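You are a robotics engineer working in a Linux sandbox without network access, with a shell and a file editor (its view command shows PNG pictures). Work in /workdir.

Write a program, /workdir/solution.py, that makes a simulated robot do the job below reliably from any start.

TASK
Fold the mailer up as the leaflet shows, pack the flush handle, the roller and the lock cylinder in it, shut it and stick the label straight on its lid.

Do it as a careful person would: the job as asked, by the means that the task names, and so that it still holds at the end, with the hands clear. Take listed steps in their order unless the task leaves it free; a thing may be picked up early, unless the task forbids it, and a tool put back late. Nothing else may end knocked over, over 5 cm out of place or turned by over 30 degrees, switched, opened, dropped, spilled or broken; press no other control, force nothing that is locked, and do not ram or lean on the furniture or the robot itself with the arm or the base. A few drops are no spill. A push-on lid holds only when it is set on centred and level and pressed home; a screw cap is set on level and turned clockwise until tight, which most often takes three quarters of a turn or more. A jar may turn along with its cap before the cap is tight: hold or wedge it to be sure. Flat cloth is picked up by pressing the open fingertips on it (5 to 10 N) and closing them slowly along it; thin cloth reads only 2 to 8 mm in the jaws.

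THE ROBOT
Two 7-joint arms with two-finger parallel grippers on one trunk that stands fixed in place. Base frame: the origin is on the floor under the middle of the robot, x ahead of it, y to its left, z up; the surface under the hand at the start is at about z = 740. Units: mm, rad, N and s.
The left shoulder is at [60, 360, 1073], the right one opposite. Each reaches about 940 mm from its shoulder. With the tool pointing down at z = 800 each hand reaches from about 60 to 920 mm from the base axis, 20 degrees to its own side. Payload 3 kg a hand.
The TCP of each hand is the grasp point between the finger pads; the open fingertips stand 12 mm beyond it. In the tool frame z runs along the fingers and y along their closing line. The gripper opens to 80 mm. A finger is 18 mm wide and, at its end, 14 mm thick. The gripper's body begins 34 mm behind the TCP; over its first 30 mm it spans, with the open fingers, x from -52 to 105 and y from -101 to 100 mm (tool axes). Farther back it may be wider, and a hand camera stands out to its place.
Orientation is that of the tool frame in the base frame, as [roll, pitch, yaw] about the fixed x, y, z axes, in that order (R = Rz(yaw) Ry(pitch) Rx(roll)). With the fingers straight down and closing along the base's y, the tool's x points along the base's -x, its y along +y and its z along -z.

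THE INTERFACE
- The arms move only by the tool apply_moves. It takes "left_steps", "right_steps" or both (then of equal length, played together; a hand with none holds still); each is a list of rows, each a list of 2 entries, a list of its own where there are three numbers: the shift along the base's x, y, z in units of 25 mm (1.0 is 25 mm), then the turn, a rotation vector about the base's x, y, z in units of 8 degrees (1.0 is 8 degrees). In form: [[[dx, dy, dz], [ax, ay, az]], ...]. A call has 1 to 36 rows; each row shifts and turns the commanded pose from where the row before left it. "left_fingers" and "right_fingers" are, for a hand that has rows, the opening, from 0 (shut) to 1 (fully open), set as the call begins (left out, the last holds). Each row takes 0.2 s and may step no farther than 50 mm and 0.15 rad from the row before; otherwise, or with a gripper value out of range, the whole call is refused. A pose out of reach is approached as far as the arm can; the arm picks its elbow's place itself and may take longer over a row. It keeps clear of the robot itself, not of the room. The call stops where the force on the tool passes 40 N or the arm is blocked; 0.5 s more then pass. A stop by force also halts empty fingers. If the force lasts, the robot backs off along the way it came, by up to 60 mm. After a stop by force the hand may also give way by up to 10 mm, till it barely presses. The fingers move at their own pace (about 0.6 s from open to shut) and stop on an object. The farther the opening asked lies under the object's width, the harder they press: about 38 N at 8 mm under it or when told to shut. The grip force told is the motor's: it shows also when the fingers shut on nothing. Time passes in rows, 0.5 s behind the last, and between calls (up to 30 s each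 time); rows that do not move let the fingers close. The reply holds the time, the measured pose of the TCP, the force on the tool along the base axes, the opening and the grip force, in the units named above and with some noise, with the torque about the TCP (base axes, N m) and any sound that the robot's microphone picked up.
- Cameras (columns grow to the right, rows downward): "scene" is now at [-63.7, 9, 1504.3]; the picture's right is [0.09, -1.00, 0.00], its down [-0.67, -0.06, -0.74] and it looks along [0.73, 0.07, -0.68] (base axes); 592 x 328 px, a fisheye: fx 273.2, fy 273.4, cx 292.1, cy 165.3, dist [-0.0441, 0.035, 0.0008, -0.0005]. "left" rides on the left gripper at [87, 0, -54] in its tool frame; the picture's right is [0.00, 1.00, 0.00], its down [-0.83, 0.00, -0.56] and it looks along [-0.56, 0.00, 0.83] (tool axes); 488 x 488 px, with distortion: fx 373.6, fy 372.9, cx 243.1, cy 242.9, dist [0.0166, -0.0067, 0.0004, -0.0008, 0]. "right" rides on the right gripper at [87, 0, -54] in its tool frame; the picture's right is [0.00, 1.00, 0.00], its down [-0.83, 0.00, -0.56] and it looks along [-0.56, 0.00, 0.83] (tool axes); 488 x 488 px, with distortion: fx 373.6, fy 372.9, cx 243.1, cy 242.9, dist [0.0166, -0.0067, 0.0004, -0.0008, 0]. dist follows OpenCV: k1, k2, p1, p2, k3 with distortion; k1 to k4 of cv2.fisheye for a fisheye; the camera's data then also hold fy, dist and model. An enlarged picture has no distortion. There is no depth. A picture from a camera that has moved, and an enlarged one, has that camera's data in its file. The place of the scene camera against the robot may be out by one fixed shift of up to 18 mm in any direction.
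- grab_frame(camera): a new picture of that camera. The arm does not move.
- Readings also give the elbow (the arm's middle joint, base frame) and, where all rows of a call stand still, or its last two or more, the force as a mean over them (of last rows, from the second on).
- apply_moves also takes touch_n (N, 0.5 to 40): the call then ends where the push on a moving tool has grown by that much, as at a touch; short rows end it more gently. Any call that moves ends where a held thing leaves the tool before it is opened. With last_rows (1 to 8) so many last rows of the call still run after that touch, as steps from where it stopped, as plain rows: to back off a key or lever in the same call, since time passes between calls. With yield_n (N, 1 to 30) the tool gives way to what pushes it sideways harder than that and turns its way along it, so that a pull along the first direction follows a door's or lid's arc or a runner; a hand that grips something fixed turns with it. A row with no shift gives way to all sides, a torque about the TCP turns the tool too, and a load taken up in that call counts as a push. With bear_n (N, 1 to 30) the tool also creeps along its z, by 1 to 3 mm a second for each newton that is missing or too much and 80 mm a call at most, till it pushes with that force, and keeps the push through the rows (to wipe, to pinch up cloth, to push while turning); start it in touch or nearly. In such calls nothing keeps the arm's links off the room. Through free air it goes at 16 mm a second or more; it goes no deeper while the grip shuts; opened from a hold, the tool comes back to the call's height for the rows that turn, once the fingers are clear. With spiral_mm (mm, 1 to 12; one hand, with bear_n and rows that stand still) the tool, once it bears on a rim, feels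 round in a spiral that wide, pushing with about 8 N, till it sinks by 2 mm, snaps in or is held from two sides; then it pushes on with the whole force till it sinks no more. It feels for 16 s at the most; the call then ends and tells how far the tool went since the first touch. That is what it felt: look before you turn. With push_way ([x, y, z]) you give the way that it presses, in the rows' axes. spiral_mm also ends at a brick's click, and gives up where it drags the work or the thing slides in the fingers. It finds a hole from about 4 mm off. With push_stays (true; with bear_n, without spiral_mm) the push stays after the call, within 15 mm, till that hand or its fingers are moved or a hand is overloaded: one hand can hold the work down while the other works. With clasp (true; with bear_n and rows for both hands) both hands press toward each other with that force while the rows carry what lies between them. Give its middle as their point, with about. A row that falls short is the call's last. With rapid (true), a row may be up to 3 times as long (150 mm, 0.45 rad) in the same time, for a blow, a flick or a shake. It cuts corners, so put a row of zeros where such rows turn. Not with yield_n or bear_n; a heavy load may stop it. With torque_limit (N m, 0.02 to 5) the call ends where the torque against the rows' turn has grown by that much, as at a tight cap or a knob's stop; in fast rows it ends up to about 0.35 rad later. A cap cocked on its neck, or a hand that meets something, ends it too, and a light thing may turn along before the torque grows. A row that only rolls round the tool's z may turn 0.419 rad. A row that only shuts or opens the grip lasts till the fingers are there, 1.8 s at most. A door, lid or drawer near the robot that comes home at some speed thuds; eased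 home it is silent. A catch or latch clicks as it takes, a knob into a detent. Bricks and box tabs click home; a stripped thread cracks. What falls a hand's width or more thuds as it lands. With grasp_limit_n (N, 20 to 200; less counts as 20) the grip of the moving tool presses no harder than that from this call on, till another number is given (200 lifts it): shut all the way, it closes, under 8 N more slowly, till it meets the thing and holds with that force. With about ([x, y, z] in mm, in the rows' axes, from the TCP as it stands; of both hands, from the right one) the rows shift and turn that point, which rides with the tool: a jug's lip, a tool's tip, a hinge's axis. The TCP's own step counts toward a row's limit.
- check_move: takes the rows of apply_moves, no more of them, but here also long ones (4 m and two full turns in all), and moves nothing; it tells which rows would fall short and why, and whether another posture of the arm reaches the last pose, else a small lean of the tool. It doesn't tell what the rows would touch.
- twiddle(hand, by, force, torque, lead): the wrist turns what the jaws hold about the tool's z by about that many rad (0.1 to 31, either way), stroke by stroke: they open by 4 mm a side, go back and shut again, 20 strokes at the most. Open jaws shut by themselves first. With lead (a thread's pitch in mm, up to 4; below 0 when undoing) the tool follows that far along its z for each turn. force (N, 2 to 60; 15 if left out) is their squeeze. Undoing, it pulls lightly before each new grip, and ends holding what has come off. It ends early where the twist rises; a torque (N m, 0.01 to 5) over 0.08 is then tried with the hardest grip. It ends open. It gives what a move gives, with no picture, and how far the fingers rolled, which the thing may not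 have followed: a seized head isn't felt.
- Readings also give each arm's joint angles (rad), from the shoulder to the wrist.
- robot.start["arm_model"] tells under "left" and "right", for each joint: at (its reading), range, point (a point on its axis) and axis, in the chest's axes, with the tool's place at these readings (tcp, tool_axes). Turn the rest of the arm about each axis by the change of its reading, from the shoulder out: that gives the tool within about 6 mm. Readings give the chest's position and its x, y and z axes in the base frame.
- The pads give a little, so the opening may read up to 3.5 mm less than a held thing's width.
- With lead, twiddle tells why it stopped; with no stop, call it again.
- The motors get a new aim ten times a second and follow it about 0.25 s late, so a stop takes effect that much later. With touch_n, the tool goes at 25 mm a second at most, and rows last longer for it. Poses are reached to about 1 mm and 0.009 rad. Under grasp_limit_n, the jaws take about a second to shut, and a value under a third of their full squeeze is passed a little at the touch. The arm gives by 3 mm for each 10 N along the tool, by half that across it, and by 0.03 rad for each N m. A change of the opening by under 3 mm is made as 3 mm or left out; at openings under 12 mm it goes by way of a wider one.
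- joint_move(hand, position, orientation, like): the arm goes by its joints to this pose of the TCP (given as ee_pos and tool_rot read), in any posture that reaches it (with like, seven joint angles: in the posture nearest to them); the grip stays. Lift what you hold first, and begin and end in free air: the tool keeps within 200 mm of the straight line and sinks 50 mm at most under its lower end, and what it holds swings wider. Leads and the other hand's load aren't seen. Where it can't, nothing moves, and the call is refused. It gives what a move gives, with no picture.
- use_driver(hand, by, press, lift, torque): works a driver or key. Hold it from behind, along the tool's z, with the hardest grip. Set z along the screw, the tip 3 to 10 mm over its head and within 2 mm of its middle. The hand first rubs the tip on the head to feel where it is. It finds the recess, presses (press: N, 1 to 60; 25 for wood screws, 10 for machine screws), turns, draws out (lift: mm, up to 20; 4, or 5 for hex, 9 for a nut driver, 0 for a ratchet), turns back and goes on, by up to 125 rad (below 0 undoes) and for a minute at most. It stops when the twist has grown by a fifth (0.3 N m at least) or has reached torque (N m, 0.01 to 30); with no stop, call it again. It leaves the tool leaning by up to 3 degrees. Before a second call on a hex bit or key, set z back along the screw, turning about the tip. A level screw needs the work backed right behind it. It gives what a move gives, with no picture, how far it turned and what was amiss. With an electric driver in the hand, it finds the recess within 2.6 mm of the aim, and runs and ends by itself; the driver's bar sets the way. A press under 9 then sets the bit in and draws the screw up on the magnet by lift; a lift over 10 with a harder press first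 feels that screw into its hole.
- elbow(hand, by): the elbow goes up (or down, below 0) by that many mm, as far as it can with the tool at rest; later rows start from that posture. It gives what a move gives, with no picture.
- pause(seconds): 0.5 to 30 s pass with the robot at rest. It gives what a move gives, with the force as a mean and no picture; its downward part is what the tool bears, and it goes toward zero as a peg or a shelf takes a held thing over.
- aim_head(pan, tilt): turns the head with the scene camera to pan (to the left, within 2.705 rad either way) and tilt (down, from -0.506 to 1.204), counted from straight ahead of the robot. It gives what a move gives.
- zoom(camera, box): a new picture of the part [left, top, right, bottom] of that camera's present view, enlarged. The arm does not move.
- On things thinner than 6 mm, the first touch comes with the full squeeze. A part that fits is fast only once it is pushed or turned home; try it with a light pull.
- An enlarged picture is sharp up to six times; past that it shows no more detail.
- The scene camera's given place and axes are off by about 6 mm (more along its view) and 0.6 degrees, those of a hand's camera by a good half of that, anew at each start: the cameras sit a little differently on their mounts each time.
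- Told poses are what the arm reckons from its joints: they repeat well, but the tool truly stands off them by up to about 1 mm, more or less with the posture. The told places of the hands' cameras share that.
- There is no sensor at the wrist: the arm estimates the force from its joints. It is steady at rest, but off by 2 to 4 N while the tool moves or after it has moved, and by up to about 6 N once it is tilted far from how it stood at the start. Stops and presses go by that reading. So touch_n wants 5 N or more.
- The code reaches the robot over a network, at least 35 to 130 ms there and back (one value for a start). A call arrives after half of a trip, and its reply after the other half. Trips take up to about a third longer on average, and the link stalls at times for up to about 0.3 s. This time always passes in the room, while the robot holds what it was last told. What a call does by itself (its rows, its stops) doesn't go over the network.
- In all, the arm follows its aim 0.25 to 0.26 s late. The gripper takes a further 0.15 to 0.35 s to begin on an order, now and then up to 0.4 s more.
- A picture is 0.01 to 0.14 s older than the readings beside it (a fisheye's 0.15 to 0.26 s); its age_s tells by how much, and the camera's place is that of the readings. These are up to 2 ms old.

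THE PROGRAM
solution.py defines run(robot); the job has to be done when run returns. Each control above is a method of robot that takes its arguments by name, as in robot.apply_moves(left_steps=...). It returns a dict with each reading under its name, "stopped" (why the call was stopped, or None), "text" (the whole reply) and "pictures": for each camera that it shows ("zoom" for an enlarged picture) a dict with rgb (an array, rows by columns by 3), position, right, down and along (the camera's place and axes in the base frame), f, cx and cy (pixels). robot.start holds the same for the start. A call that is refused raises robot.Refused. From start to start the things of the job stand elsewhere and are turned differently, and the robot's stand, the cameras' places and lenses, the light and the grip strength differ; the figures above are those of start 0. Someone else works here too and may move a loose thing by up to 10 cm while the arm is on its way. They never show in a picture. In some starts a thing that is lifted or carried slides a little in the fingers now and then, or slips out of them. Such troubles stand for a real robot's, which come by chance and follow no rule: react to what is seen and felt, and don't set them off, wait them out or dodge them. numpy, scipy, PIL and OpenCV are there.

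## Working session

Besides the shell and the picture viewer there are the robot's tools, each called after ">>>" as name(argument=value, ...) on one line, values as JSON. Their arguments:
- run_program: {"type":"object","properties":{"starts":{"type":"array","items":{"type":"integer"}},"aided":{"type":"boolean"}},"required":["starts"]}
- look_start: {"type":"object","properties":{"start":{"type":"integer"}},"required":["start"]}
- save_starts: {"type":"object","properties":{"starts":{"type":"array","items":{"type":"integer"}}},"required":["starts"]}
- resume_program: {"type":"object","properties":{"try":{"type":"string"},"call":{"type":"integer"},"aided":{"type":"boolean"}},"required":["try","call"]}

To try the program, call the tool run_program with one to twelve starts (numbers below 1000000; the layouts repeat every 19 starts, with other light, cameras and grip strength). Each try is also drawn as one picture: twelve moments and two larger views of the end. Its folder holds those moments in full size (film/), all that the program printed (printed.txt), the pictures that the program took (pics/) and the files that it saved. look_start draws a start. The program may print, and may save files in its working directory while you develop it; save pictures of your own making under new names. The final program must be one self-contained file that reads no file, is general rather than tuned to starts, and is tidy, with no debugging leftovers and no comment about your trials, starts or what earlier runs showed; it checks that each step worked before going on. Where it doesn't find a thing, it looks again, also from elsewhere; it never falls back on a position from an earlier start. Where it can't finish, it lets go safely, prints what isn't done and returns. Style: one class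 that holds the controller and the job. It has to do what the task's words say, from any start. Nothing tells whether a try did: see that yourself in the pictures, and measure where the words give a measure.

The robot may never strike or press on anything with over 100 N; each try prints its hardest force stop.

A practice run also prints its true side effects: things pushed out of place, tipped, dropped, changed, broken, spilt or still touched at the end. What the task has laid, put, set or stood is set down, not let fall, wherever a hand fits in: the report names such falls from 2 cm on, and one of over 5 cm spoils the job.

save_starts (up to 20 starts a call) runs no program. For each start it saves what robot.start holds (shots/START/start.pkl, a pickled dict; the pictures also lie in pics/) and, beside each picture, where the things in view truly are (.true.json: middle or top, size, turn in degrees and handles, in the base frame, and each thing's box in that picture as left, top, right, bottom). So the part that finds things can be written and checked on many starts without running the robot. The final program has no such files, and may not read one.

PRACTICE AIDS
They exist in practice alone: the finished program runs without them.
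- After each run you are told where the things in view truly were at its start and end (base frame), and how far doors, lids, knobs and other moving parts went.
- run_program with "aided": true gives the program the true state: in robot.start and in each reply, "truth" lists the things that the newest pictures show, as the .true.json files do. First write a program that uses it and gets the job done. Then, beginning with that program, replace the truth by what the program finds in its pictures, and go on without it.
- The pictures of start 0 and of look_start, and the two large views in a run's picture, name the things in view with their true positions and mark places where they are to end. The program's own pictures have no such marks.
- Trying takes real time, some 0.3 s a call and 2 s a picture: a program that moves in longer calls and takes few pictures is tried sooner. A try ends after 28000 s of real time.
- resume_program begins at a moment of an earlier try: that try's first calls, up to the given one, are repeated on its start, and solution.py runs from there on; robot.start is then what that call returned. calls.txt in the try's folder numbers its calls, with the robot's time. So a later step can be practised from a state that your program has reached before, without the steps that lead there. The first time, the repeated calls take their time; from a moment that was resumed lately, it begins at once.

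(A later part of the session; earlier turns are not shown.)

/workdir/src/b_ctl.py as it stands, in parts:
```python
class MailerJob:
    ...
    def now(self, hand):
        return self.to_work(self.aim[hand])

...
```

```bash
cd /workdir && for s in 4 8; do echo "=== $s"; cut -c1-230 runs/090_start$s/log.txt | grep -v posture | head -120; done
```

```text
=== 4
00 finding the blank @0 t=0 cpu=0
  [20] look 0.86 moved[-0.9  0.4  0.3] err[ 0.8 -0.3 -0.3]  
01 making room @20 t=28 cpu=1
  [21] label 75.0 [ 498.9 -426.8  300. ] ([499.0, -428.0, 815.0], -59.0, 0, 'rel 35') mine 34.2
  edge 228.0 start [ 330.8 -131.3  -94.3] stage [ 472.  -60. -100.] work [472. -10. -90.] 9
  [25] aside flush handle [569.7  71.6 110.6] [708. 215. 120.]
  [27] suit left 0.31 True [563.  90. 857.] suit:1981 < travel:532 < pick:1229 < set_aside:1264
  [37] ease left 0.44 [ 0.7  0.9 -0.5  1.6  0.5  0.8  2. ] carry:1246 < set_aside:1266 < set_aside:2052 < clear_way:1199
  [40] ease left 0.18 [ 0.7  0.7 -0.5  1.7  0.5  0.9  2.1] let_go:550 < set_aside:1269 < set_aside:2052 < clear_way:1199
  [41] aside lock cylinder [481.8 166.9  76.4] [588. 260.   0.]
  [59] look 0.84 moved[-0.8  0.3  0.3] err[ 0.8 -0.3 -0.3]  
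  cages 9 [(3, {'left': ((-1, -1), 0), 'right': ((1, 1), 0)})]
  [76] look 0.93 moved[-5.7  0.6 -1.6] err[ 0.8  0.  -0.1]  
  cages 6 []
  [76] raised at slide_blank:1316 < make_room:1090
Trouble in making room: the hands cannot get round the blank
  [78] look 0.92 moved[-0.8 -0.   0.1] err[ 0.9  0.1 -0.1]  
  [79] label 75.0 [ 499.6 -426.6  300.4] ([499.0, -428.0, 815.0], -59.0, 0, 'rel 39') mine 38.5
  edge 228.0 start [ 378.9 -103.9  -98.1] stage [ 472.  -50. -100.] work [472. -10. -90.] 7
  [84] look 0.92 moved[-0.9 -0.1  0.1] err[ 0.9  0.2 -0.1]  
  cages 7 [(6, {'left': ((-1, -1), 0), 'right': ((1, 1), 0)}), (3, {'left': ((-1, -1), 0), 'right': ((1, 1), 0)})]
  [99] look 0.93 moved[-7.  2. -2.] err[ 1.  -1.3  0.3]  
  [100] look 0.92 moved[-1.   1.3 -0.3] err[ 0.7 -1.4  0.3]  
02 creasing the right inner wall @100 t=137 cpu=8
  [116] look 0.91 moved[-0.7 -4.6  0.7] err[ 0.1 -0.6 -0.5]  Rtop=9(-3) Rinner=92(+4)
03 creasing the left inner wall @116 t=174 cpu=8
  [133] look 0.80 moved[0.9 0.6 0.5] err[ 0.7 -1.  -0.6]  Linner=92(+4) Rinner=83(+11)
04 creasing the front wall @133 t=214 cpu=8
  [135] suit left 0.64 True [561. 105. 810.] suit:1981 < travel:532 < approach:1036 < rock_forward:1426
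  [150] look 0.90 moved[0. 0. 0.] err[ 1.5 -1.   0.2]  Ltop=6(-3) Linner=86(+7) Rinner=85(+7)
05 folding the right back ear @150 t=253 cpu=9
  [166] look 0.90 moved[-1.5 -2.  -0.2] err[ 1.4 -0.7  0. ]  Linner=86(+6) Rinner=85(+6)
06 folding the left back ear @166 t=288 cpu=9
  [183] look 0.91 moved[-1.4  0.7 -0. ] err[ 1.8 -0.9  0.1]  Linner=86(+6) Rinner=85(+6)
07 raising the front wall @183 t=325 cpu=10
  [197] look 0.90 moved[ 0.2 -0.1 -0.1] err[ 1.1 -0.6  0.3]  Linner=86(+6)
08 folding the right front ear @197 t=369 cpu=11
  [205] unreachable right: row 11, 12, 13, 14, 15, 16 (row 11: joint 5, 6 at its end (1 is at the shoulder); short by 10.0 mm and 0.157 r
  [207] unreachable right: row 11, 12, 13, 14, 15, 16 (row 11: joint 5, 6 at its end (1 is at the shoulder); short by 10.0 mm and 0.157 r
  [208] unreachable right: row 11, 12, 13, 14, 15, 16 (row 11: joint 5, 6 at its end (1 is at the shoulder); short by 10.0 mm and 0.157 r
  [210] unreachable right: row 11, 12, 13, 14, 15, 16 (row 11: joint 5, 6 at its end (1 is at the shoulder); short by 10.0 mm and 0.157 r
  [210] suit right 0.56 False [ 389. -181.  846.] suit:1981 < travel:532 < approach:1036 < pinch:1334
  [211] STOP stopped in row 17 (right hand): the arm was blocked (arm near the robot's body); the comma @ travel:533 < approach:1036 < pinch:1334 < overbend:1345
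        l p[-185.   -1.   41.] e[-0.7 -0.6 -0.1] F[-1.  0. -0.] o2.6 q[-1.1  1.4  1.2  2.4 -1.6  1.   1.3]
  [211] raised at travel:533 < approach:1036 < pinch:1334 < overbend:1345
Trouble in folding the right front ear: stopped in row 17 (right hand): the arm was blocked (arm near the robot's body); the commanded pose is now the measured one
  [214] ease right 0.18 [-2.1  0.6  2.   3.  -0.9  0.2 -0.7] get_clear:1880
  [216] look 0.92 moved[-1.1  2.6 -0.3] err[ 0.4 -1.8  0.2]  Linner=74(+1) Rfe=0(+0)
  [223] unreachable right: row 11, 12, 13, 14, 15, 16 (row 11: joint 5, 6 at its end (1 is at the shoulder); short by 10.0 mm and 0.157 r
  [225] unreachable right: row 11, 12, 13, 14, 15, 16 (row 11: joint 5, 6 at its end (1 is at the shoulder); short by 10.0 mm and 0.157 r
  [227] unreachable right: row 11, 12, 13, 14, 15, 16 (row 11: joint 5, 6 at its end (1 is at the shoulder); short by 10.0 mm and 0.157 r
  [229] unreachable right: row 11, 12, 13, 14, 15, 16 (row 11: joint 5, 6 at its end (1 is at the shoulder); short by 10.0 mm and 0.157 r
  [229] suit right 0.55 False [ 389. -180.  846.] suit:1981 < travel:532 < approach:1036 < pinch:1334
  [230] STOP stopped in row 18 (right hand): the arm was blocked (arm near the robot's body); the comma @ travel:533 < approach:1036 < pinch:1334 < overbend:1345
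        l p[-185.   -1.   41.] e[-0.9 -0.7  0.1] F[-1.  1.  1.] o2.6 q[-1.1  1.3  1.2  2.4 -1.6  1.   1.2]
  [230] raised at travel:533 < approach:1036 < pinch:1334 < overbend:1345
Trouble in folding the right front ear: stopped in row 18 (right hand): the arm was blocked (arm near the robot's body); the commanded pose is now the measured one
  [233] ease right 0.07 [-2.1  0.6  2.   3.  -0.9  0.2 -0.7] get_clear:1880
  [235] look 0.92 moved[-1.4  2.8 -0.2] err[ 0.3 -1.8 -0. ]  Rfe=0(-1) Rinner=85(+6)
  [242] unreachable right: row 11, 12, 13, 14, 15, 16 (row 11: joint 5, 6 at its end (1 is at the shoulder); short by 10.0 mm and 0.157 r
  [244] unreachable right: row 11, 12, 13, 14, 15, 16 (row 11: joint 5, 6 at its end (1 is at the shoulder); short by 10.0 mm and 0.157 r
  [246] unreachable right: row 11, 12, 13, 14, 15, 16 (row 11: joint 5, 6 at its end (1 is at the shoulder); short by 10.0 mm and 0.157 r
  [248] unreachable right: row 11, 12, 13, 14, 15, 16 (row 11: joint 5, 6 at its end (1 is at the shoulder); short by 9.0 mm and 0.157 ra
  [248] suit right 0.56 False [ 386. -179.  846.] suit:1981 < travel:532 < approach:1036 < pinch:1334
  [249] ease right 0.31 [-0.8  0.3  1.1  3.  -0.3 -0.4 -1.1] travel:533 < approach:1036 < pinch:1334 < overbend:1345
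  [250] ease right 0.37 [-0.3  0.6  0.7  2.8  0.  -0.5 -1.4] pinch:1335 < overbend:1345 < crank_front_wall:1482 < stand_front_wall:1501
  [259] look 0.89 moved[0.7 0.8 0. ] err[ 0.3 -1.1  0.3]  front=84(-1) Lbe=86(+1)
  [274] look 0.92 moved[-0.3  1.1 -0.3] err[ 0.1 -0.8  0.2]  Rfe=80(+1)
09 folding the left front ear @274 t=522 cpu=15
  [294] look 0.89 moved[-0.1 -3.2  0.8] err[-0.  -0.8 -0.7]  Rinner=74(+1)
10 rolling up the right side @294 t=570 cpu=16
  [310] look 0.91 moved[ 0.  -2.2 -0.3] err[ 0.1 -0.7  0.4]  back=26(-1) Rbe=87(+1)
  [311] suit left 0.63 True [593.  90. 829.] suit:1981 < travel:532 < approach:1036 < pinch:1334
  [327] STOP stopped in row 3 (right hand): the held thing left the tool; the commanded pose is now the @ roll_side:1577 < fold_right_side:1601
        l p[-119.   14.   36.] e[ 1.7 -2.2  4.2] F[-0. -0. -1.] o2.6 q[-0.6  0.9  1.   2.3 -1.6  0.7  1.2] | r p[99. -8. 40.] e[ 3.3  0.4 -2.9] F[-1.  1. -0.] o22.6 q[-0.7  0.9  1.1  2.3 -1.3  0.8  1.4]
  [329] STOP stopped in row 3 (right hand): the held thing left the tool; the commanded pose is now the @ roll_side:1577 < fold_right_side:1601
        l p[-119.   16.   36.] e[ 1.8 -0.8  4.4] F[0. 1. 0.] o2.6 q[-0.6  0.9  1.   2.3 -1.5  0.7  1.2] | r p[102.  -7.  38.] e[ 3.5  1.2 -1.1] F[-3.  1. -0.] o17.6 q[-0.7  0.9  1.1  2.3 -1.3  0.8  1.4]
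  [332] STOP stopped in row 1 (right hand): the held thing left the tool; the commanded pose is now the @ roll_side:1580 < fold_right_side:1601
        l p[-120.   16.   36.] e[ 1.4 -0.8  4. ] F[1. 1. 1.] o2.6 q[-0.6  0.9  1.   2.3 -1.6  0.7  1.2] | r p[105.  -8.  36.] e[0.5 0.4 0.1] F[-2.  1. -0.] o12.5 q[-0.7  0.9  1.1  2.3 -1.3  0.8  1.4]
  [336] heard: click, click roll_side:1580 < fold_right_side:1601
  [342] look 0.77 moved[-5.1  2.7 -4.4] err[ 0.6 -1.2 -0.1]  Router=90(+0) Rtop=88(+1)
11 rolling up the left side @342 t=668 cpu=17
  [365] STOP stopped in row 3 (left hand): the held thing left the tool; the commanded pose is now the  @ roll_side:1577 < fold_left_side:1610
        l p[-101.   -7.   37.] e[-2.6  0.5 -1.8] F[-1.  1. -1.] o16.5 q[-0.7  1.1  1.2  2.3 -1.4  1.   1.4] | r p[ 68. -58.  50.] e[ 0.3 -0.2 -0.5] F[-0. -0.  0.] o2.9 q[-1.1  1.4  1.1  2.5 -1.8  0.7 -0. ]
  [368] STOP stopped in row 8 (left hand): the held thing left the tool; the commanded pose is now the  @ roll_side:1580 < fold_left_side:1610
        l p[-106.   -7.   31.] e[-1.5  0.9 -4.6] F[ 3. -0. -1.] o12.3 q[-0.7  1.1  1.2  2.3 -1.4  1.   1.4] | r p[ 67. -57.  50.] e[-0.7  0.3 -0.4] F[-3. -1.  0.] o2.9 q[-1.1  1.4  1.1  2.5 -1.8  0.7 -0. ]
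  [370] heard: click, click roll_side:1580 < fold_left_side:1610
  [377] look 0.80 moved[-0.6  1.2  0.1] err[-0.  -1.2 -0.1]  Ltop=81(+9) Rinner=91(-2)
12 folding the tuck @377 t=736 cpu=18
  [399] look 0.79 moved[-1.   1.2  0.1] err[ 0.7 -1.9 -0.1]  back=90(+0) lid=-54(+1) tuck=67(+1) Lbe=90(+0) Lfe=90(+0) Louter=90(+0) Ltop=80(+9) Linner=99(-9)
13 folding the left wing @399 t=785 cpu=19
  [415] look 0.77 moved[-0.7  1.9  0.1] err[ 0.1 -0.6 -0.3]  Ltop=80(+9) Lwing=91(+2)
14 folding the right wing @415 t=828 cpu=20
  [431] look 0.82 moved[-1.1  0.6  0.3] err[ 0.5 -0.4 -0.4]  Ltop=80(+9) Rwing=91(+0)
15 packing the flush handle @431 t=871 cpu=20
  [433] suit left 0.23 True [718. 195. 857.] suit:1981 < travel:532 < pick:1229 < pack:1687
  [443] ease left 0.30 [ 1.1  0.4 -0.4  2.6  1.5  0.  -2.5] carry:1246 < pack:1689
  [446] STOP stopped in row 6 (left hand): the force on the tool changed by as much as was asked; the c @ set_down:1252 < pack:1693
        l p[-55.   6.  40.] e[ -1.5  -1.3 -47. ] F[-0.  1. -1.] o31.5 q[ 1.5  0.7 -0.6  2.3  1.   0.3 -1.6]
  [454] in_tray flush handle False  (array([-35.2,   9.8,  11. ]), 0, 0)
  [454] raised at pack:1698
Trouble in packing the flush handle: the flush handle is not in the tray
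  [458] look 0.80 moved[-0.5  0.4  0.4] err[ 0.6 -0.5 -0.4]  Ltop=80(+9)
  [461] in_tray flush handle False  (array([-35.3,   9.7,  11. ]), 0, 0)
  [464] suit left 0.23 True [718. 198. 857.] suit:1981 < travel:532 < pick:1229 < pack:1687
  [468] locate flush handle [482.4  31.7  88.6] changed inf err [ 2.4 14.7] 3
  [474] locate flush handle [482.1  15.3  87.2] changed inf err [ 2.1 -1.7] 1
  [479] locate flush handle [482.2  15.7  86.8] changed inf err [ 2.2 -1.3] 1
  [484] locate flush handle [482.4  15.5  87. ] changed inf err [ 2.4 -1.5] 1
  [489] locate flush handle [482.4  15.7  86.8] changed inf err [ 2.4 -1.3] 1
  [494] locate flush handle [482.1  15.6  87.2] changed inf err [ 2.1 -1.4] 1
  [494] raised at pick:1243 < pack:1687
Trouble in packing the flush handle: the flush handle could not be taken
  [496] look 0.78 moved[-0.6  0.5  0.4] err[ 0.6 -0.3 -0.4]  Ltop=80(+9)
  [499] in_tray flush handle False  (array([-35.1,   9.7,  11. ]), 0, 0)
  [504] locate flush handle [482.3  15.6  86.9] changed inf err [ 2.3 -1.4] 1
  [509] locate flush handle [482.4  15.4  86.8] changed inf err [ 2.4 -1.6] 1
  [514] locate flush handle [482.2  15.6  86.8] changed inf err [ 2.2 -1.4] 1
  [519] locate flush handle [482.4  15.2  87.1] changed inf err [ 2.4 -1.8] 1
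  [524] locate flush handle [482.4  15.6  86.8] changed inf err [ 2.4 -1.4] 1
=== 8
00 finding the blank @0 t=0 cpu=1
  [20] look 0.87 moved[-0.2  0.2  0.2] err[-0.4 -0.2 -0.2]  
01 making room @20 t=27 cpu=2
  [21] label 75.0 [ 608.4 -494.6  278.9] ([609.0, -498.0, 815.0], -80.0, 0, 'rel 21') mine 20.1
  edge 276.0 start [ 392.6 -132.2 -101.2] stage [460. -60. -90.] work [460. -30. -90.] 7
  [25] aside flush handle [627.3 126.5  61.4] [696. 195. 120.]
  [40] ease left 0.40 [ 0.8  0.8 -0.7  1.7  0.6  0.9  2. ] let_go:550 < set_aside:1269 < set_aside:2052 < clear_way:1199
  [41] aside lock cylinder [544.5  57.6 102.2] [556. 255.   0.]
  [57] aside roller [354.9 131.5  59.9] [316. 120.  60.]
  [60] suit left 0.67 True [355. 131. 857.] suit:1981 < travel:532 < pick:1229 < set_aside:1264
  [75] look 0.87 moved[0.4 0.2 0.2] err[-0.5 -0.  -0.2]  
  cages 7 [(6, {'left': ((-1, -1), 0), 'right': ((1, 1), 0)}), (3, {'left': ((-1, -1), 0), 'right': ((1, 1), 0)})]
  [92] look 0.90 moved[-4.  0. -1.] err[-1.8 -0.4  0.1]  
  [93] look 0.93 moved[ 1.8  0.4 -0.1] err[-1.6 -0.5  0.1]  
02 creasing the right inner wall @93 t=138 cpu=7
  [109] look 0.91 moved[ 1.6 -4.5 -0.1] err[-1.2 -0.7  0.3]  Rtop=10(-4) Rinner=92(+5)
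03 creasing the left inner wall @109 t=174 cpu=7
  [126] look 0.86 moved[ 2.2  0.7 -0.3] err[-0.4 -1.4  0.1]  Rinner=83(+11)
04 creasing the front wall @126 t=212 cpu=8
  [143] look 0.85 moved[1. 0. 0.] err[-0.  -1.2 -0.2]  Ltop=6(-4) Linner=84(+9) Rinner=84(+8)
05 folding the right back ear @143 t=250 cpu=8
  [159] look 0.89 moved[ 0.  -2.8  0.2] err[-0.3 -1.4 -0.2]  Linner=84(+8) Rbe=11(+1) Rtop=6(-6) Rinner=84(+8)
Trouble in folding the right back ear: not folded far enough: right back ear
  [161] look 0.88 moved[0.3 1.4 0.2] err[-0.5 -1.7 -0.1]  Linner=84(+7) Rbe=11(+0) Rtop=6(-6) Rinner=84(+8)
  [177] look 0.88 moved[ 0.5 -2.3  0.1] err[-0.9 -1.1 -0.3]  Linner=84(+7) Rbe=88(+1) Rtop=6(-6) Rinner=84(+8)
06 folding the left back ear @177 t=318 cpu=9
  [194] look 0.89 moved[0.9 0.1 0.3] err[-0.4 -0.6 -0.1]  Linner=84(+7) Rinner=84(+8)
07 raising the front wall @194 t=353 cpu=10
  [208] look 0.91 moved[0.4 0.6 0.1] err[-0.4 -0.4 -0.1]  Linner=84(+7) Rtop=7(-6) Rinner=84(+8)
08 folding the right front ear @208 t=397 cpu=10
  [216] unreachable right: row 5, 6, 7, 11, 12, 13, 14, 15 (row 5: the arm would meet the robot's body; short by 33.0 mm and 0.209 rad; a
  [218] unreachable right: row 5, 6, 7, 11, 12, 13, 14, 15, 16 (row 5: the arm would meet the robot's body; short by 36.0 mm and 0.227 ra
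  [219] unreachable right: row 5, 6, 7, 11, 12, 13, 14, 15, 16 (row 5: the arm would meet the robot's body; short by 36.0 mm and 0.227 ra
  [221] unreachable right: row 5, 6, 7, 11, 12, 13, 14, 15, 16 (row 5: the arm would meet the robot's body; short by 32.0 mm and 0.209 ra
  [221] suit right 0.60 False [ 374. -205.  846.] suit:1981 < travel:532 < approach:1036 < pinch:1334
  [222] STOP stopped in row 16 (right hand): the arm was blocked (arm near the robot's body); the comma @ travel:533 < approach:1036 < pinch:1334 < overbend:1345
        l p[-184.    1.   41.] e[-0.1  0.5 -0.4] F[0. 1. 1.] o2.7 q[-1.1  1.3  1.2  2.4 -1.6  1.   1.3]
  [222] ! right hand out of reach, approached as far as the arm can: row 16 (row 16: the arm would meet the robot's body; short by 15.0 mm and 0.105 rad) travel:533 < approach:1036 < pinch:1334 < overbend:1345
  [222] raised at travel:533 < approach:1036 < pinch:1334 < overbend:1345
Trouble in folding the right front ear: stopped in row 16 (right hand): the arm was blocked (arm near the robot's body); the commanded pose is now the measured one
  [225] ease right 0.05 [-2.2  0.7  2.   3.  -0.8  0.4 -0.7] get_clear:1880
  [227] look 0.90 moved[1.4 1.4 0.1] err[-1.7 -1.8  0.1]  Linner=74(+2) Rfe=0(-2) Rinner=84(+8)
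  [234] unreachable right: row 5, 6, 7, 11, 12, 13, 14, 15 (row 5: the arm would meet the robot's body; short by 42.0 mm and 0.262 rad; a
  [236] unreachable right: row 5, 6, 7, 11, 12, 13, 14, 15 (row 5: the arm would meet the robot's body; short by 38.0 mm and 0.244 rad; a
  [238] suit right -5.18 True [ 372. -206.  845.] suit:1981 < travel:532 < approach:1036 < pinch:1334
  [249] look 0.88 moved[ 2.7  1.8 -0.1] err[-0.5 -1.6  0.7]  front=84(-1) Lbe=86(+0)
  [264] look 0.90 moved[-0.5  1.6 -0.7] err[-0.6 -1.3  0.3]  Rfe=80(+2) Rinner=84(+8)
09 folding the left front ear @264 t=525 cpu=14
  [284] look 0.89 moved[ 0.6 -1.7 -0.3] err[-1.4 -0.9  0.4]  Rinner=74(+2)
10 rolling up the right side @284 t=571 cpu=15
  [301] look 0.87 moved[ 0.4 -2.1  0.6] err[-0.9 -0.6 -0.2]  back=24(-1)
  [302] suit left 0.62 True [580.  66. 828.] suit:1981 < travel:532 < approach:1036 < pinch:1334
  [320] STOP stopped in row 3 (right hand): the held thing left the tool; the commanded pose is now the @ roll_side:1577 < fold_right_side:1601
        l p[-121.   15.   34.] e[ 0.4 -1.2  2.7] F[0. 1. 0.] o2.7 q[-0.5  0.9  1.   2.3 -1.5  0.7  1.3] | r p[106.  -7.  36.] e[ 3.8  0.5 -0.8] F[-0.  1. -0.] o8.7 q[-0.8  0.9  1.1  2.4 -1.4  0.8  1.4]
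  [328] heard: click, click roll_side:1580 < fold_right_side:1601
  [334] look 0.78 moved[-1.1  1.6 -2.8] err[-0.8 -0.2  0. ]  Router=90(+0) Rtop=83(+6)
11 rolling up the left side @334 t=673 cpu=16
  [365] heard: click, click roll_side:1580 < fold_left_side:1610
  [372] look 0.84 moved[-0.2  0.2 -0. ] err[-0.8 -0.3  0. ]  Rfe=90(+0) Rtop=83(+7) Rinner=96(-7)
12 folding the tuck @372 t=746 cpu=16
  [394] look 0.78 moved[-0.2  0.3 -0. ] err[-1.4 -1.4  0.3]  back=90(+0) lid=-54(+0) tuck=67(+2) Lbe=90(+0) Lfe=90(+0) Louter=90(+0) Ltop=87(+3) Linner=92(-3) Rtop=83(+7) Rinner=96(-7)
13 folding the left wing @394 t=792 cpu=17
  [410] look 0.81 moved[-0.6  1.4 -0.3] err[-1.  -0.6  0.4]  Rtop=83(+7) Rinner=97(-7)
14 folding the right wing @410 t=833 cpu=18
  [426] look 0.87 moved[-1.   0.6 -0.4] err[-1.7 -1.2  0.6]  Rtop=82(+7) Rinner=97(-7) Rwing=90(+1)
15 packing the flush handle @426 t=874 cpu=18
  [446] in_tray flush handle False  (array([-32.5,   9.9,  11. ]), 0, 0)
  [446] raised at pack:1698
Trouble in packing the flush handle: the flush handle is not in the tray
  [450] look 0.84 moved[ 1.7  1.2 -0.6] err[-1.4 -0.6  0.5]  Rtop=82(+7) Rinner=97(-7)
  [453] in_tray flush handle False  (array([-31.8,   9.6,  11. ]), 0, 0)
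  [458] locate flush handle [460.6 -12.   93. ] changed inf err [-1.4  0. ] 4
  [463] locate flush handle [460.6 -12.   92.8] changed inf err [-1.4 -0. ] 4
  [468] locate flush handle [460.6 -12.   92.9] changed inf err [-1.4 -0. ] 4
  [473] locate flush handle [460.5 -12.   93.1] changed inf err [-1.5 -0. ] 4
  [478] locate flush handle [460.6 -12.3  92.9] changed inf err [-1.4 -0.3] 4
  [483] locate flush handle [460.7 -12.2  92.8] changed inf err [-1.3 -0.2] 4
  [483] raised at pick:1243 < pack:1687
Trouble in packing the flush handle: the flush handle could not be taken
  [485] look 0.85 moved[ 1.4  0.6 -0.5] err[-1.6 -0.6  0.5]  Rtop=82(+7) Rinner=97(-7)
  [488] in_tray flush handle False  (array([-31.9,   9.8,  11. ]), 0, 1)
  [493] locate flush handle [460.7 -12.   92.8] changed inf err [-1.3 -0. ] 4
  [499] locate flush handle [460.6 -12.2  92.8] changed inf err [-1.4 -0.2] 4
  [504] locate flush handle [460.6 -12.   92.8] changed inf err [-1.4  0. ] 4
  [509] locate flush handle [460.7 -12.2  92.8] changed inf err [-1.3 -0.2] 4
  [514] locate flush handle [460.7 -12.1  92.8] changed inf err [-1.3 -0.1] 4
  [519] locate flush handle [460.7 -11.9  92.9] changed inf err [-1.3  0.1] 4
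  [519] raised at pick:1243 < pack:1687
Trouble in packing the flush handle: the flush handle could not be taken
  [521] look 0.86 moved[ 1.6  0.6 -0.5] err[-1.6 -0.8  0.5]  Rtop=82(+7) Rinner=97(-7)
  [524] in_tray flush handle False  (array([-32.1,   9.8,  11. ]), 0, 0)
  [529] locate flush handle [460.6 -12.1  92.7] changed inf err [-1.4 -0.1] 4
  [535] locate flush handle [460.8 -12.   92.8] changed inf err [-1.2 -0. ] 4
  [540] locate flush handle [460.7 -12.4  93. ] changed inf err [-1.3 -0.4] 4
  [545] locate flush handle [460.7 -12.   92.9] changed inf err [-1.3 -0. ] 4
  [550] locate flush handle [460.9 -12.1  92.6] changed inf err [-1.1 -0.1] 4
  [555] locate flush handle [460.7 -12.2  92.9] changed inf err [-1.3 -0.2] 4
  [555] raised at pick:1243 < pack:1687
Trouble in packing the flush handle: the flush handle could not be taken
Not done: packing the flush handle, packing the roller, packing the lock cylinder, raising the lid, shutting the lid, sticking the label on, pressing the label down
end @557 t=1081
```

```bash
cd /workdir && cat > lg.sh <<'E'
# lg.sh RUN START [from-step]
sed -n "/^${3:-00} /,\$p" runs/$1_start$2/log.txt | grep -v "^  \[[0-9]*\] posture" | sed 's/:[0-9][0-9][0-9]*//g; s/ (1 is at the shoulder)//; s/; the commanded pose is now.* @/ @/; s/; the commanded pose is now.*//; s/suit < travel < //; s/approach < //' | cut -c1-${W:-190}
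E
for s in 2 6 7 9 10 11; do echo "=== $s"; sh lg.sh 090 $s | grep -v "look 0.[89][0-9] moved" | awk '!/unreachable/ || c++%4==0' | head -${N:-32}; done
```

```text
=== 2
00 finding the blank @0 t=0 cpu=0
01 making room @20 t=28 cpu=2
  [21] label 75.0 [ 641.7 -452.8  271.4] ([644.0, -455.0, 815.0], -88.0, 0, 'rel -8') mine -8.3
  edge 328.0 start [ 442.3 -182.   -80.3] stage [472. -50. -90.] work [472. -30. -90.] 8
  [25] aside flush handle [578.5  86.   92.6] [688. 225. 120.]
  [39] ease left 0.33 [ 0.7  0.7 -0.6  1.8  0.5  0.8  2. ] let_go < set_aside < set_aside < clear_way
  [40] aside roller [395.3 201.1 150. ] [368. 195.  60.]
  [43] suit left 0.47 True [395. 201. 857.] pick < set_aside
  [56] aside lock cylinder [513.  222.6 111.6] [568. 240. 150.]
  [61] locate lock cylinder [513.2 227.  111.6] changed 4 err [4.2 3. ] 1
  cages 8 [(7, {'left': ((-1, -1), 0), 'right': ((1, 1), 0)}), (7, {'left': ((-1, 1), 0), 'right': ((1, -1), 0)})]
02 creasing the right inner wall @91 t=128 cpu=7
03 creasing the left inner wall @108 t=169 cpu=7
04 creasing the front wall @125 t=208 cpu=8
05 folding the right back ear @142 t=247 cpu=8
06 folding the left back ear @158 t=282 cpu=9
Trouble in folding the left back ear: not folded far enough: left back ear
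07 raising the front wall @194 t=356 cpu=10
08 folding the right front ear @208 t=400 cpu=10
  [216] unreachable right: row 11, 12, 13, 14, 15, 16 (row 11: joint 5, 6 at its end; short by 9.0 mm and 0.14 rad
  [221] suit right 0.59 False [ 387. -199.  845.] pinch
  [222] STOP stopped in row 16 (right hand): the arm was blocked (arm near the robot's body); the comma @ travel < pinch < overbend
        l p[-184.    0.   41.] e[-0.4  0.1 -0.1] F[1. 0. 1.] o2.8 q[-1.1  1.3  1.2  2.4 -1.6  1.   1.3]
  [222] raised at travel < pinch < overbend
Trouble in folding the right front ear: stopped in row 16 (right hand): the arm was blocked (arm near the robot's body)
  [225] ease right 0.06 [-2.2  0.7  2.   3.  -0.8  0.3 -0.7] get_clear
  [234] unreachable right: row 11, 12, 13, 14, 15, 16 (row 11: joint 5, 6 at its end; short by 9.0 mm and 0.157 ra
  [240] suit right 0.59 False [ 387. -198.  845.] pinch
  [241] STOP stopped in row 17 (right hand): the arm was blocked (arm near the robot's body); the comma @ travel < pinch < overbend
        l p[-185.    1.   42.] e[-0.8  0.6  0.9] F[ 2. -0.  1.] o2.8 q[-1.1  1.3  1.2  2.4 -1.6  1.   1.3]
  [241] raised at travel < pinch < overbend
Trouble in folding the right front ear: stopped in row 17 (right hand): the arm was blocked (arm near the robot's body)
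=== 6
00 finding the blank @0 t=0 cpu=0
01 making room @20 t=28 cpu=1
  [21] label 75.0 [ 478.2 -469.7  242.4] ([478.0, -473.0, 815.0], -118.0, 0, 'rel -40') mine -39.7
  edge 276.0 start [ 401.6 -124.2  -78. ] stage [410. -50. -90.] work [410. -30. -90.] 5
  [25] aside lock cylinder [517.  180.6  98.9] [516. 240.   0.]
  [39] aside roller [600.9 123.3  52.6] [656. 180. 120.]
  [53] aside flush handle [365.5 137.5  -0.1] [716. 225. 120.]
  [56] suit left 0.40 True [346. 138. 857.] pick < set_aside
  cages 5 [(4, {'left': ((-1, -1), 180), 'right': ((1, 1), 0)}), (4, {'left': ((-1, 1), 0), 'right': ((1, -1), 0)})]
  [87] ! left hand out of reach, approached as far as the arm can: row 14 (row 14: joint 7 at its end; short by 5.0 mm and 0.035 rad) park < slide_blank < make_room
  [87] ease left 0.02 [-1.6  1.5  1.7  2.7 -1.4  1.5 -3.6] park < slide_blank < make_room
02 creasing the right inner wall @91 t=144 cpu=6
  [92] REFUSED joint_move it found no way there; nothing moved
  [93] suit right 0.51 True [ 412. -313.  764.] raise_flap
03 creasing the left inner wall @109 t=185 cpu=7
04 creasing the front wall @127 t=228 cpu=7
05 folding the right back ear @144 t=266 cpu=8
Trouble in folding the right back ear: not folded far enough: right back ear
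06 folding the left back ear @178 t=334 cpu=9
07 raising the front wall @195 t=370 cpu=10
08 folding the right front ear @209 t=415 cpu=10
  [217] unreachable right: row 4, 5, 6, 7, 8, 9, 10, 18, 19 (row 4: the arm would meet the robot's body; short by 30.0 mm and 0.157 rad; 
  [223] suit right 0.22 False [ 325. -202.  846.] pinch
  [224] ! right hand out of reach, approached as far as the arm can: row 12 (row 12: the arm would meet the robot's body; short by 10.0 mm and 0.052 rad) travel < pinch < overbend
  [224] raised at travel < pinch < overbend
Trouble in folding the right front ear: a hand fell short of its way
  [227] ! right hand out of reach, approached as far as the arm can: row 1 (row 1: the arm would meet the robot's body; short by 12.0 mm and 0.0 rad) get_clear
  [227] ease right 0.02 [-2.2  0.5  2.   3.  -0.8  0.3 -0.4] get_clear
  [236] unreachable right: row 4, 5, 6, 7, 8, 9, 10, 18, 19 (row 4: the arm would meet the robot's body; short by 33.0 mm and 0.175 rad; 
  [241] suit right 0.31 False [ 327. -201.  845.] pinch
  [242] ! right hand out of reach, approached as far as the arm can: row 9 (row 9: the arm would meet the robot's body; short by 9.0 mm and 0.052 rad) travel < pinch < overbend
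  [242] raised at travel < pinch < overbend
=== 7
00 finding the blank @0 t=0 cpu=0
01 making room @20 t=28 cpu=2
  [21] label 75.0 [ 602.1 -315.8  262.1] ([602.0, -318.0, 815.0], -97.0, 0, 'rel 101') mine 100.4
  edge 376.0 start [567.9 108.3 161.8] stage [460.  20. 270.] work [460.  20. -90.] 23
  [25] aside lock cylinder [570.4 284.4 118.9] [596. 335.  30.]
  [39] aside roller [488.  333.1  66.6] [456. 365.   0.]
  cages 23 [(4, {'left': ((1, -1), 0), 'right': ((-1, 1), 270)}), (3, {'left': ((1, -1), 0), 'right': ((-1, 1), 270)})]
  [72] ! right hand out of reach, approached as far as the arm can: row 14 (row 14: joint 7 at its end; short by 20.0 mm and 0.122 rad) park < slide_blank < make_room
  [72] ease right -0.02 [-1.   1.5  1.6  2.  -1.5  1.5 -3.6] park < slide_blank < make_room
  cages 19 [(18, {'left': ((-1, -1), 0), 'right': ((1, 1), 90)}), (15, {'left': ((-1, -1), 0), 'right': ((1, 1), 90)})]
02 creasing the right inner wall @94 t=149 cpu=6
03 creasing the left inner wall @111 t=186 cpu=7
04 creasing the front wall @128 t=224 cpu=7
05 folding the right back ear @145 t=262 cpu=8
  [148] STOP stopped in row 11 (right hand): the force on the tool passed its limit at 40 N (the readin @ travel < raise_flap
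        
  [148] raised at travel < raise_flap
Trouble in folding the right back ear: stopped in row 11 (right hand): the force on the tool passed its limit at 40 N (the readings are from after the stop)
06 folding the left back ear @169 t=306 cpu=8
07 raising the front wall @186 t=344 cpu=9
08 folding the right front ear @200 t=388 cpu=9
  [207] unreachable right: row 11, 12, 13, 14, 15, 16 (row 11: joint 5, 6 at its end; short by 11.0 mm and 0.192 r
  [212] suit right 0.49 False [ 376. -148.  846.] pinch
  [213] STOP stopped in row 16 (right hand): the arm was blocked (arm near the robot's body); the comma @ travel < pinch < overbend
        l p[-184.    1.   41.] e[-0.6  0.7 -0.1] F[-0.  0. -0.] o2.8 q[-1.2  1.3  1.2  2.5 -1.6  1.   1.2]
  [213] raised at travel < pinch < overbend
Trouble in folding the right front ear: stopped in row 16 (right hand): the arm was blocked (arm near the robot's body)
  [216] ease right 0.39 [-2.   0.6  2.   3.  -0.9  0.3 -0.5] get_clear
  [225] unreachable right: row 11, 12, 13, 14, 15, 16 (row 11: joint 5, 6 at its end; short by 11.0 mm and 0.192 r
  [231] suit right 0.47 False [ 377. -147.  846.] pinch
  [232] STOP stopped in row 16 (right hand): the arm was blocked (arm near the robot's body); the comma @ travel < pinch < overbend
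        l p[-185.    1.   41.] e[-0.8  0.6  0. ] F[ 0.  3. -1.] o2.8 q[-1.2  1.3  1.2  2.5 -1.6  1.   1.2]
=== 9
00 finding the blank @0 t=0 cpu=0
01 making room @20 t=27 cpu=2
  [21] label 75.0 [ 399.8 -531.6  242.4] ([399.0, -534.0, 815.0], -117.0, 0, 'rel -40') mine -40.2
  edge 228.0 start [ 395.9 -151.2  -77.4] stage [ 422. -110. -100.] work [422. -50. -90.] 9
  [25] aside flush handle [590.1  86.1  37.9] [668. 160. 120.]
  [27] suit left 0.43 True [606.  98. 857.] pick < set_aside
  [40] ease left 0.12 [ 1.   0.8 -0.7  1.8  0.6  0.9  2.1] let_go < set_aside < set_aside < clear_way
  [41] aside roller [359.5 120.6  19.4] [268.  85.  60.]
  [44] suit left 0.54 True [359. 121. 857.] pick < set_aside
  [57] aside lock cylinder [467.  157.8  68.9] [748. 205.   0.]
  [73] locate lock cylinder [747.3 200.7  -1. ] changed 4 err [-0.7  3.7] -0
  cages 9 [(8, {'left': ((-1, -1), 180), 'right': ((1, 1), 0)}), (8, {'left': ((-1, 1), 0), 'right': ((1, -1), 0)})]
  [91] ! left hand out of reach, approached as far as the arm can: row 14 (row 14: joint 2, 7 at its end; short by 7.0 mm and 0.052 rad) park < slide_blank < make_room
  [91] ease left 0.02 [-1.4  1.7  1.7  2.6 -1.5  1.8 -3.6] park < slide_blank < make_room
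02 creasing the right inner wall @95 t=153 cpu=7
  [100] ease right 0.44 [-0.9  0.4  0.5  2.8 -1.3  0.2  1.1] travel < raise_flap
  [104] ease right 0.44 [-0.9  0.3  0.6  2.8 -1.2  0.2  1.1] raise_flap
  [105] ease right 0.38 [-0.9  0.2  0.8  2.9 -0.9  0.2  0.9] raise_flap
  [108] ease right 0.40 [-0.9  0.2  0.8  2.8 -0.9  0.2  1. ] raise_flap
03 creasing the left inner wall @113 t=200 cpu=8
04 creasing the front wall @131 t=239 cpu=8
  [133] suit left 0.41 True [514.  44. 810.] rock_forward
05 folding the right back ear @148 t=279 cpu=9
Trouble in folding the right back ear: not folded far enough: right back ear
Trouble in folding the right back ear: not folded far enough: right back ear
06 folding the left back ear @200 t=381 cpu=10
07 raising the front wall @217 t=417 cpu=11
08 folding the right front ear @231 t=461 cpu=12
  [239] unreachable right: row 4, 5, 6, 7, 8, 9, 10, 11, 18, 19 (row 4: the arm would meet the robot's body; short by 22.0 mm and 0.122 r
  [245] suit right -0.13 False [ 337. -232.  846.] pinch
  [246] ! right hand out of reach, approached as far as the arm can: row 10 (row 10: the arm would meet the robot's body; short by 20.0 mm and 0.105 rad) travel < pinch < overbend
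  [246] raised at travel < pinch < overbend
=== 10
00 finding the blank @0 t=0 cpu=0
  [7] suit left 0.61 True [ 564.  -88. 1068.] view_from < survey
01 making room @20 t=28 cpu=2
  [21] label 75.0 [ 657.1 -437.2  264.7] ([656.0, -441.0, 815.0], -95.0, 0, 'rel -9') mine -9.4
  edge 328.0 start [ 532.6 -123.7  -85.9] stage [ 532.6 -123.7  -85.9] work [472. -30. -90.] 1
  [25] aside lock cylinder [469.9 179.5 134.3] [568. 255.   0.]
  [28] locate lock cylinder [471.  184.  134.1] changed 5 err [4. 3.] 0
  [39] aside roller [375.1 143.8 123.2] [368. 195.  60.]
  [42] suit left 0.41 True [375. 144. 857.] pick < set_aside
  [44] locate roller [373.8 148.2 123.1] changed 5 err [-1.2 -2.8] 0
  [48] ease left 0.39 [ 2.   0.9 -1.1  2.6  1.5  0.7  1.7] pick < set_aside < set_aside < clear_way
02 creasing the right inner wall @58 t=78 cpu=5
03 creasing the left inner wall @75 t=119 cpu=5
04 creasing the front wall @92 t=158 cpu=5
  [99] STOP stopped in row 2 (right hand): the force on the tool passed its limit at 40 N (the reading @ rock_forward
        l p[-176.   55.   65.] e[-0.5 -6.2 -4.6] F[-0.  0.  1.] o36.3 q[-0.2  1.5  1.2  1.1 -0.6  1.8  0.9] | r p[176.  54.  65.] e[-0.3 -6.7 -4.5] F[-2.  0. -1.] o35.6 q[-0.6  1.4  1.2  1.2
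  [99] raised at rock_forward
Trouble in creasing the front wall: stopped in row 2 (right hand): the force on the tool passed its limit at 40 N (the readings are from after the stop)
  [101] ease left 0.06 [ 0.1  1.5  1.1  0.4 -0.5  2.2  0.7] get_clear
  [111] STOP stopped in row 2 (right hand): the force on the tool passed its limit at 40 N (the reading @ rock_forward
        l p[-175.   54.   64.] e[-0.1 -5.8 -5.5] F[-3. -2. -0.] o36.3 q[-0.2  1.5  1.2  1.1 -0.6  1.9  0.9] | r p[175.  54.  66.] e[-0.  -6.5 -3.9] F[-1.  0.  0.] o35.6 q[-0.6  1.4  1.2  1.2
  [111] raised at rock_forward
Trouble in creasing the front wall: stopped in row 2 (right hand): the force on the tool passed its limit at 40 N (the readings are from after the stop)
  [113] ease left 0.04 [ 0.1  1.5  1.1  0.4 -0.6  2.2  0.7] get_clear
  [123] STOP stopped in row 3 (right hand): the force on the tool passed its limit at 40 N (the reading @ rock_forward
        l p[-174.   40.   54.] e[  1.2 -20.1 -16.5] F[-1. -1.  1.] o36.3 q[-0.2  1.4  1.1  1.2 -0.6  1.8  0.9] | r p[174.  45.  60.] e[ -1.5 -15.   -9.1] F[-3.  0.  1.] o35.6 q[-0.6  1.4  1.
  [123] raised at rock_forward
Trouble in creasing the front wall: stopped in row 3 (right hand): the force on the tool passed its limit at 40 N (the readings are from after the stop)
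  [125] ease left 0.40 [-0.   1.5  1.1  0.8 -0.5  2.   0.8] get_clear
  [135] STOP stopped in row 3 (right hand): the force on the tool passed its limit at 40 N (the reading @ rock_forward
        l p[-177.   52.   62.] e[-1.5 -8.  -7.6] F[-0. -1. -2.] o36.3 q[-0.2  1.5  1.1  1.1 -0.6  1.8  0.9] | r p[175.  53.  65.] e[-1.2 -6.2 -5.1] F[-3. -1. -0.] o35.6 q[-0.6  1.4  1.2  1.3
  [135] raised at rock_forward
=== 11
00 finding the blank @0 t=0 cpu=0
01 making room @20 t=26 cpu=1
  [21] label 75.0 [ 414.5 -524.5  288.7] ([414.0, -530.0, 815.0], -71.0, 0, 'rel 17') mine 17.2
  edge 228.0 start [308.7 -60.5 -88.5] stage [402. -60. -90.] work [442. -20. -90.] 6
  [25] aside flush handle [575.7  83.3 134.2] [688. 190. 120.]
  [27] suit left 0.59 True [562.  98. 857.] pick < set_aside
  [40] aside lock cylinder [472.9 155.2 108. ] [548. 250.   0.]
  [56] aside roller [382.8 183.2  87.2] [748. 205. 120.]
  cages 6 [(5, {'left': ((-1, -1), 180), 'right': ((1, 1), 0)}), (3, {'left': ((-1, -1), 180), 'right': ((1, 1), 0)})]
  [81] ease left 0.09 [-0.6  0.1  1.4  3.  -0.5  0.1 -1.8] travel < slide_blank < make_room
  [83] ease left 0.35 [-1.5 -0.3  2.8  2.8  1.3  0.1 -3.2] slide_blank < make_room
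  [84] ease left 0.40 [-1.5 -0.4  2.8  2.8  1.5  0.1 -3.3] slide_blank < make_room
  [85] ease left 0.45 [-1.4 -0.4  2.7  2.8  1.5  0.2 -3.3] slide_blank < make_room
  [89] ! left hand out of reach, approached as far as the arm can: row 15 (row 15: joint 2, 7 at its end; short by 17.0 mm and 0.14 rad) park < slide_blank < make_room
  [89] ease left 0.04 [ 1.6 -1.7 -1.5  2.7 -1.5  1.8 -3.6] park < slide_blank < make_room
02 creasing the right inner wall @93 t=150 cpu=7
03 creasing the left inner wall @111 t=196 cpu=7
04 creasing the front wall @128 t=233 cpu=7
05 folding the right back ear @145 t=271 cpu=8
Trouble in folding the right back ear: not folded far enough: right back ear
Trouble in folding the right back ear: not folded far enough: right back ear
06 folding the left back ear @197 t=373 cpu=10
07 raising the front wall @214 t=409 cpu=10
08 folding the right front ear @228 t=453 cpu=11
  [236] unreachable right: row 5, 6, 7, 8, 9, 10 (row 5: the arm would meet the robot's body; short by 65.0 mm and 0.401 rad; another pos
  [241] suit right 0.55 False [ 353. -195.  845.] pinch
  [242] ! right hand out of reach, approached as far as the arm can: row 14 (row 14: the arm would meet the robot's body; short by 15.0 mm and 0.087 rad) travel < pinch < overbend
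  [242] raised at travel < pinch < overbend
Trouble in folding the right front ear: a hand fell short of its way
  [245] ! right hand out of reach, approached as far as the arm can: row 1 (row 1: the arm would meet the robot's body; short by 10.0 mm and 0.0 rad) get_clear
  [245] ease right 0.02 [-2.   0.4  1.9  3.  -0.7  0.  -0.6] get_clear
  [254] unreachable right: row 5, 6, 7, 8, 9, 10 (row 5: the arm would meet the robot's body; short by 63.0 mm and 0.384 rad; another pos
```

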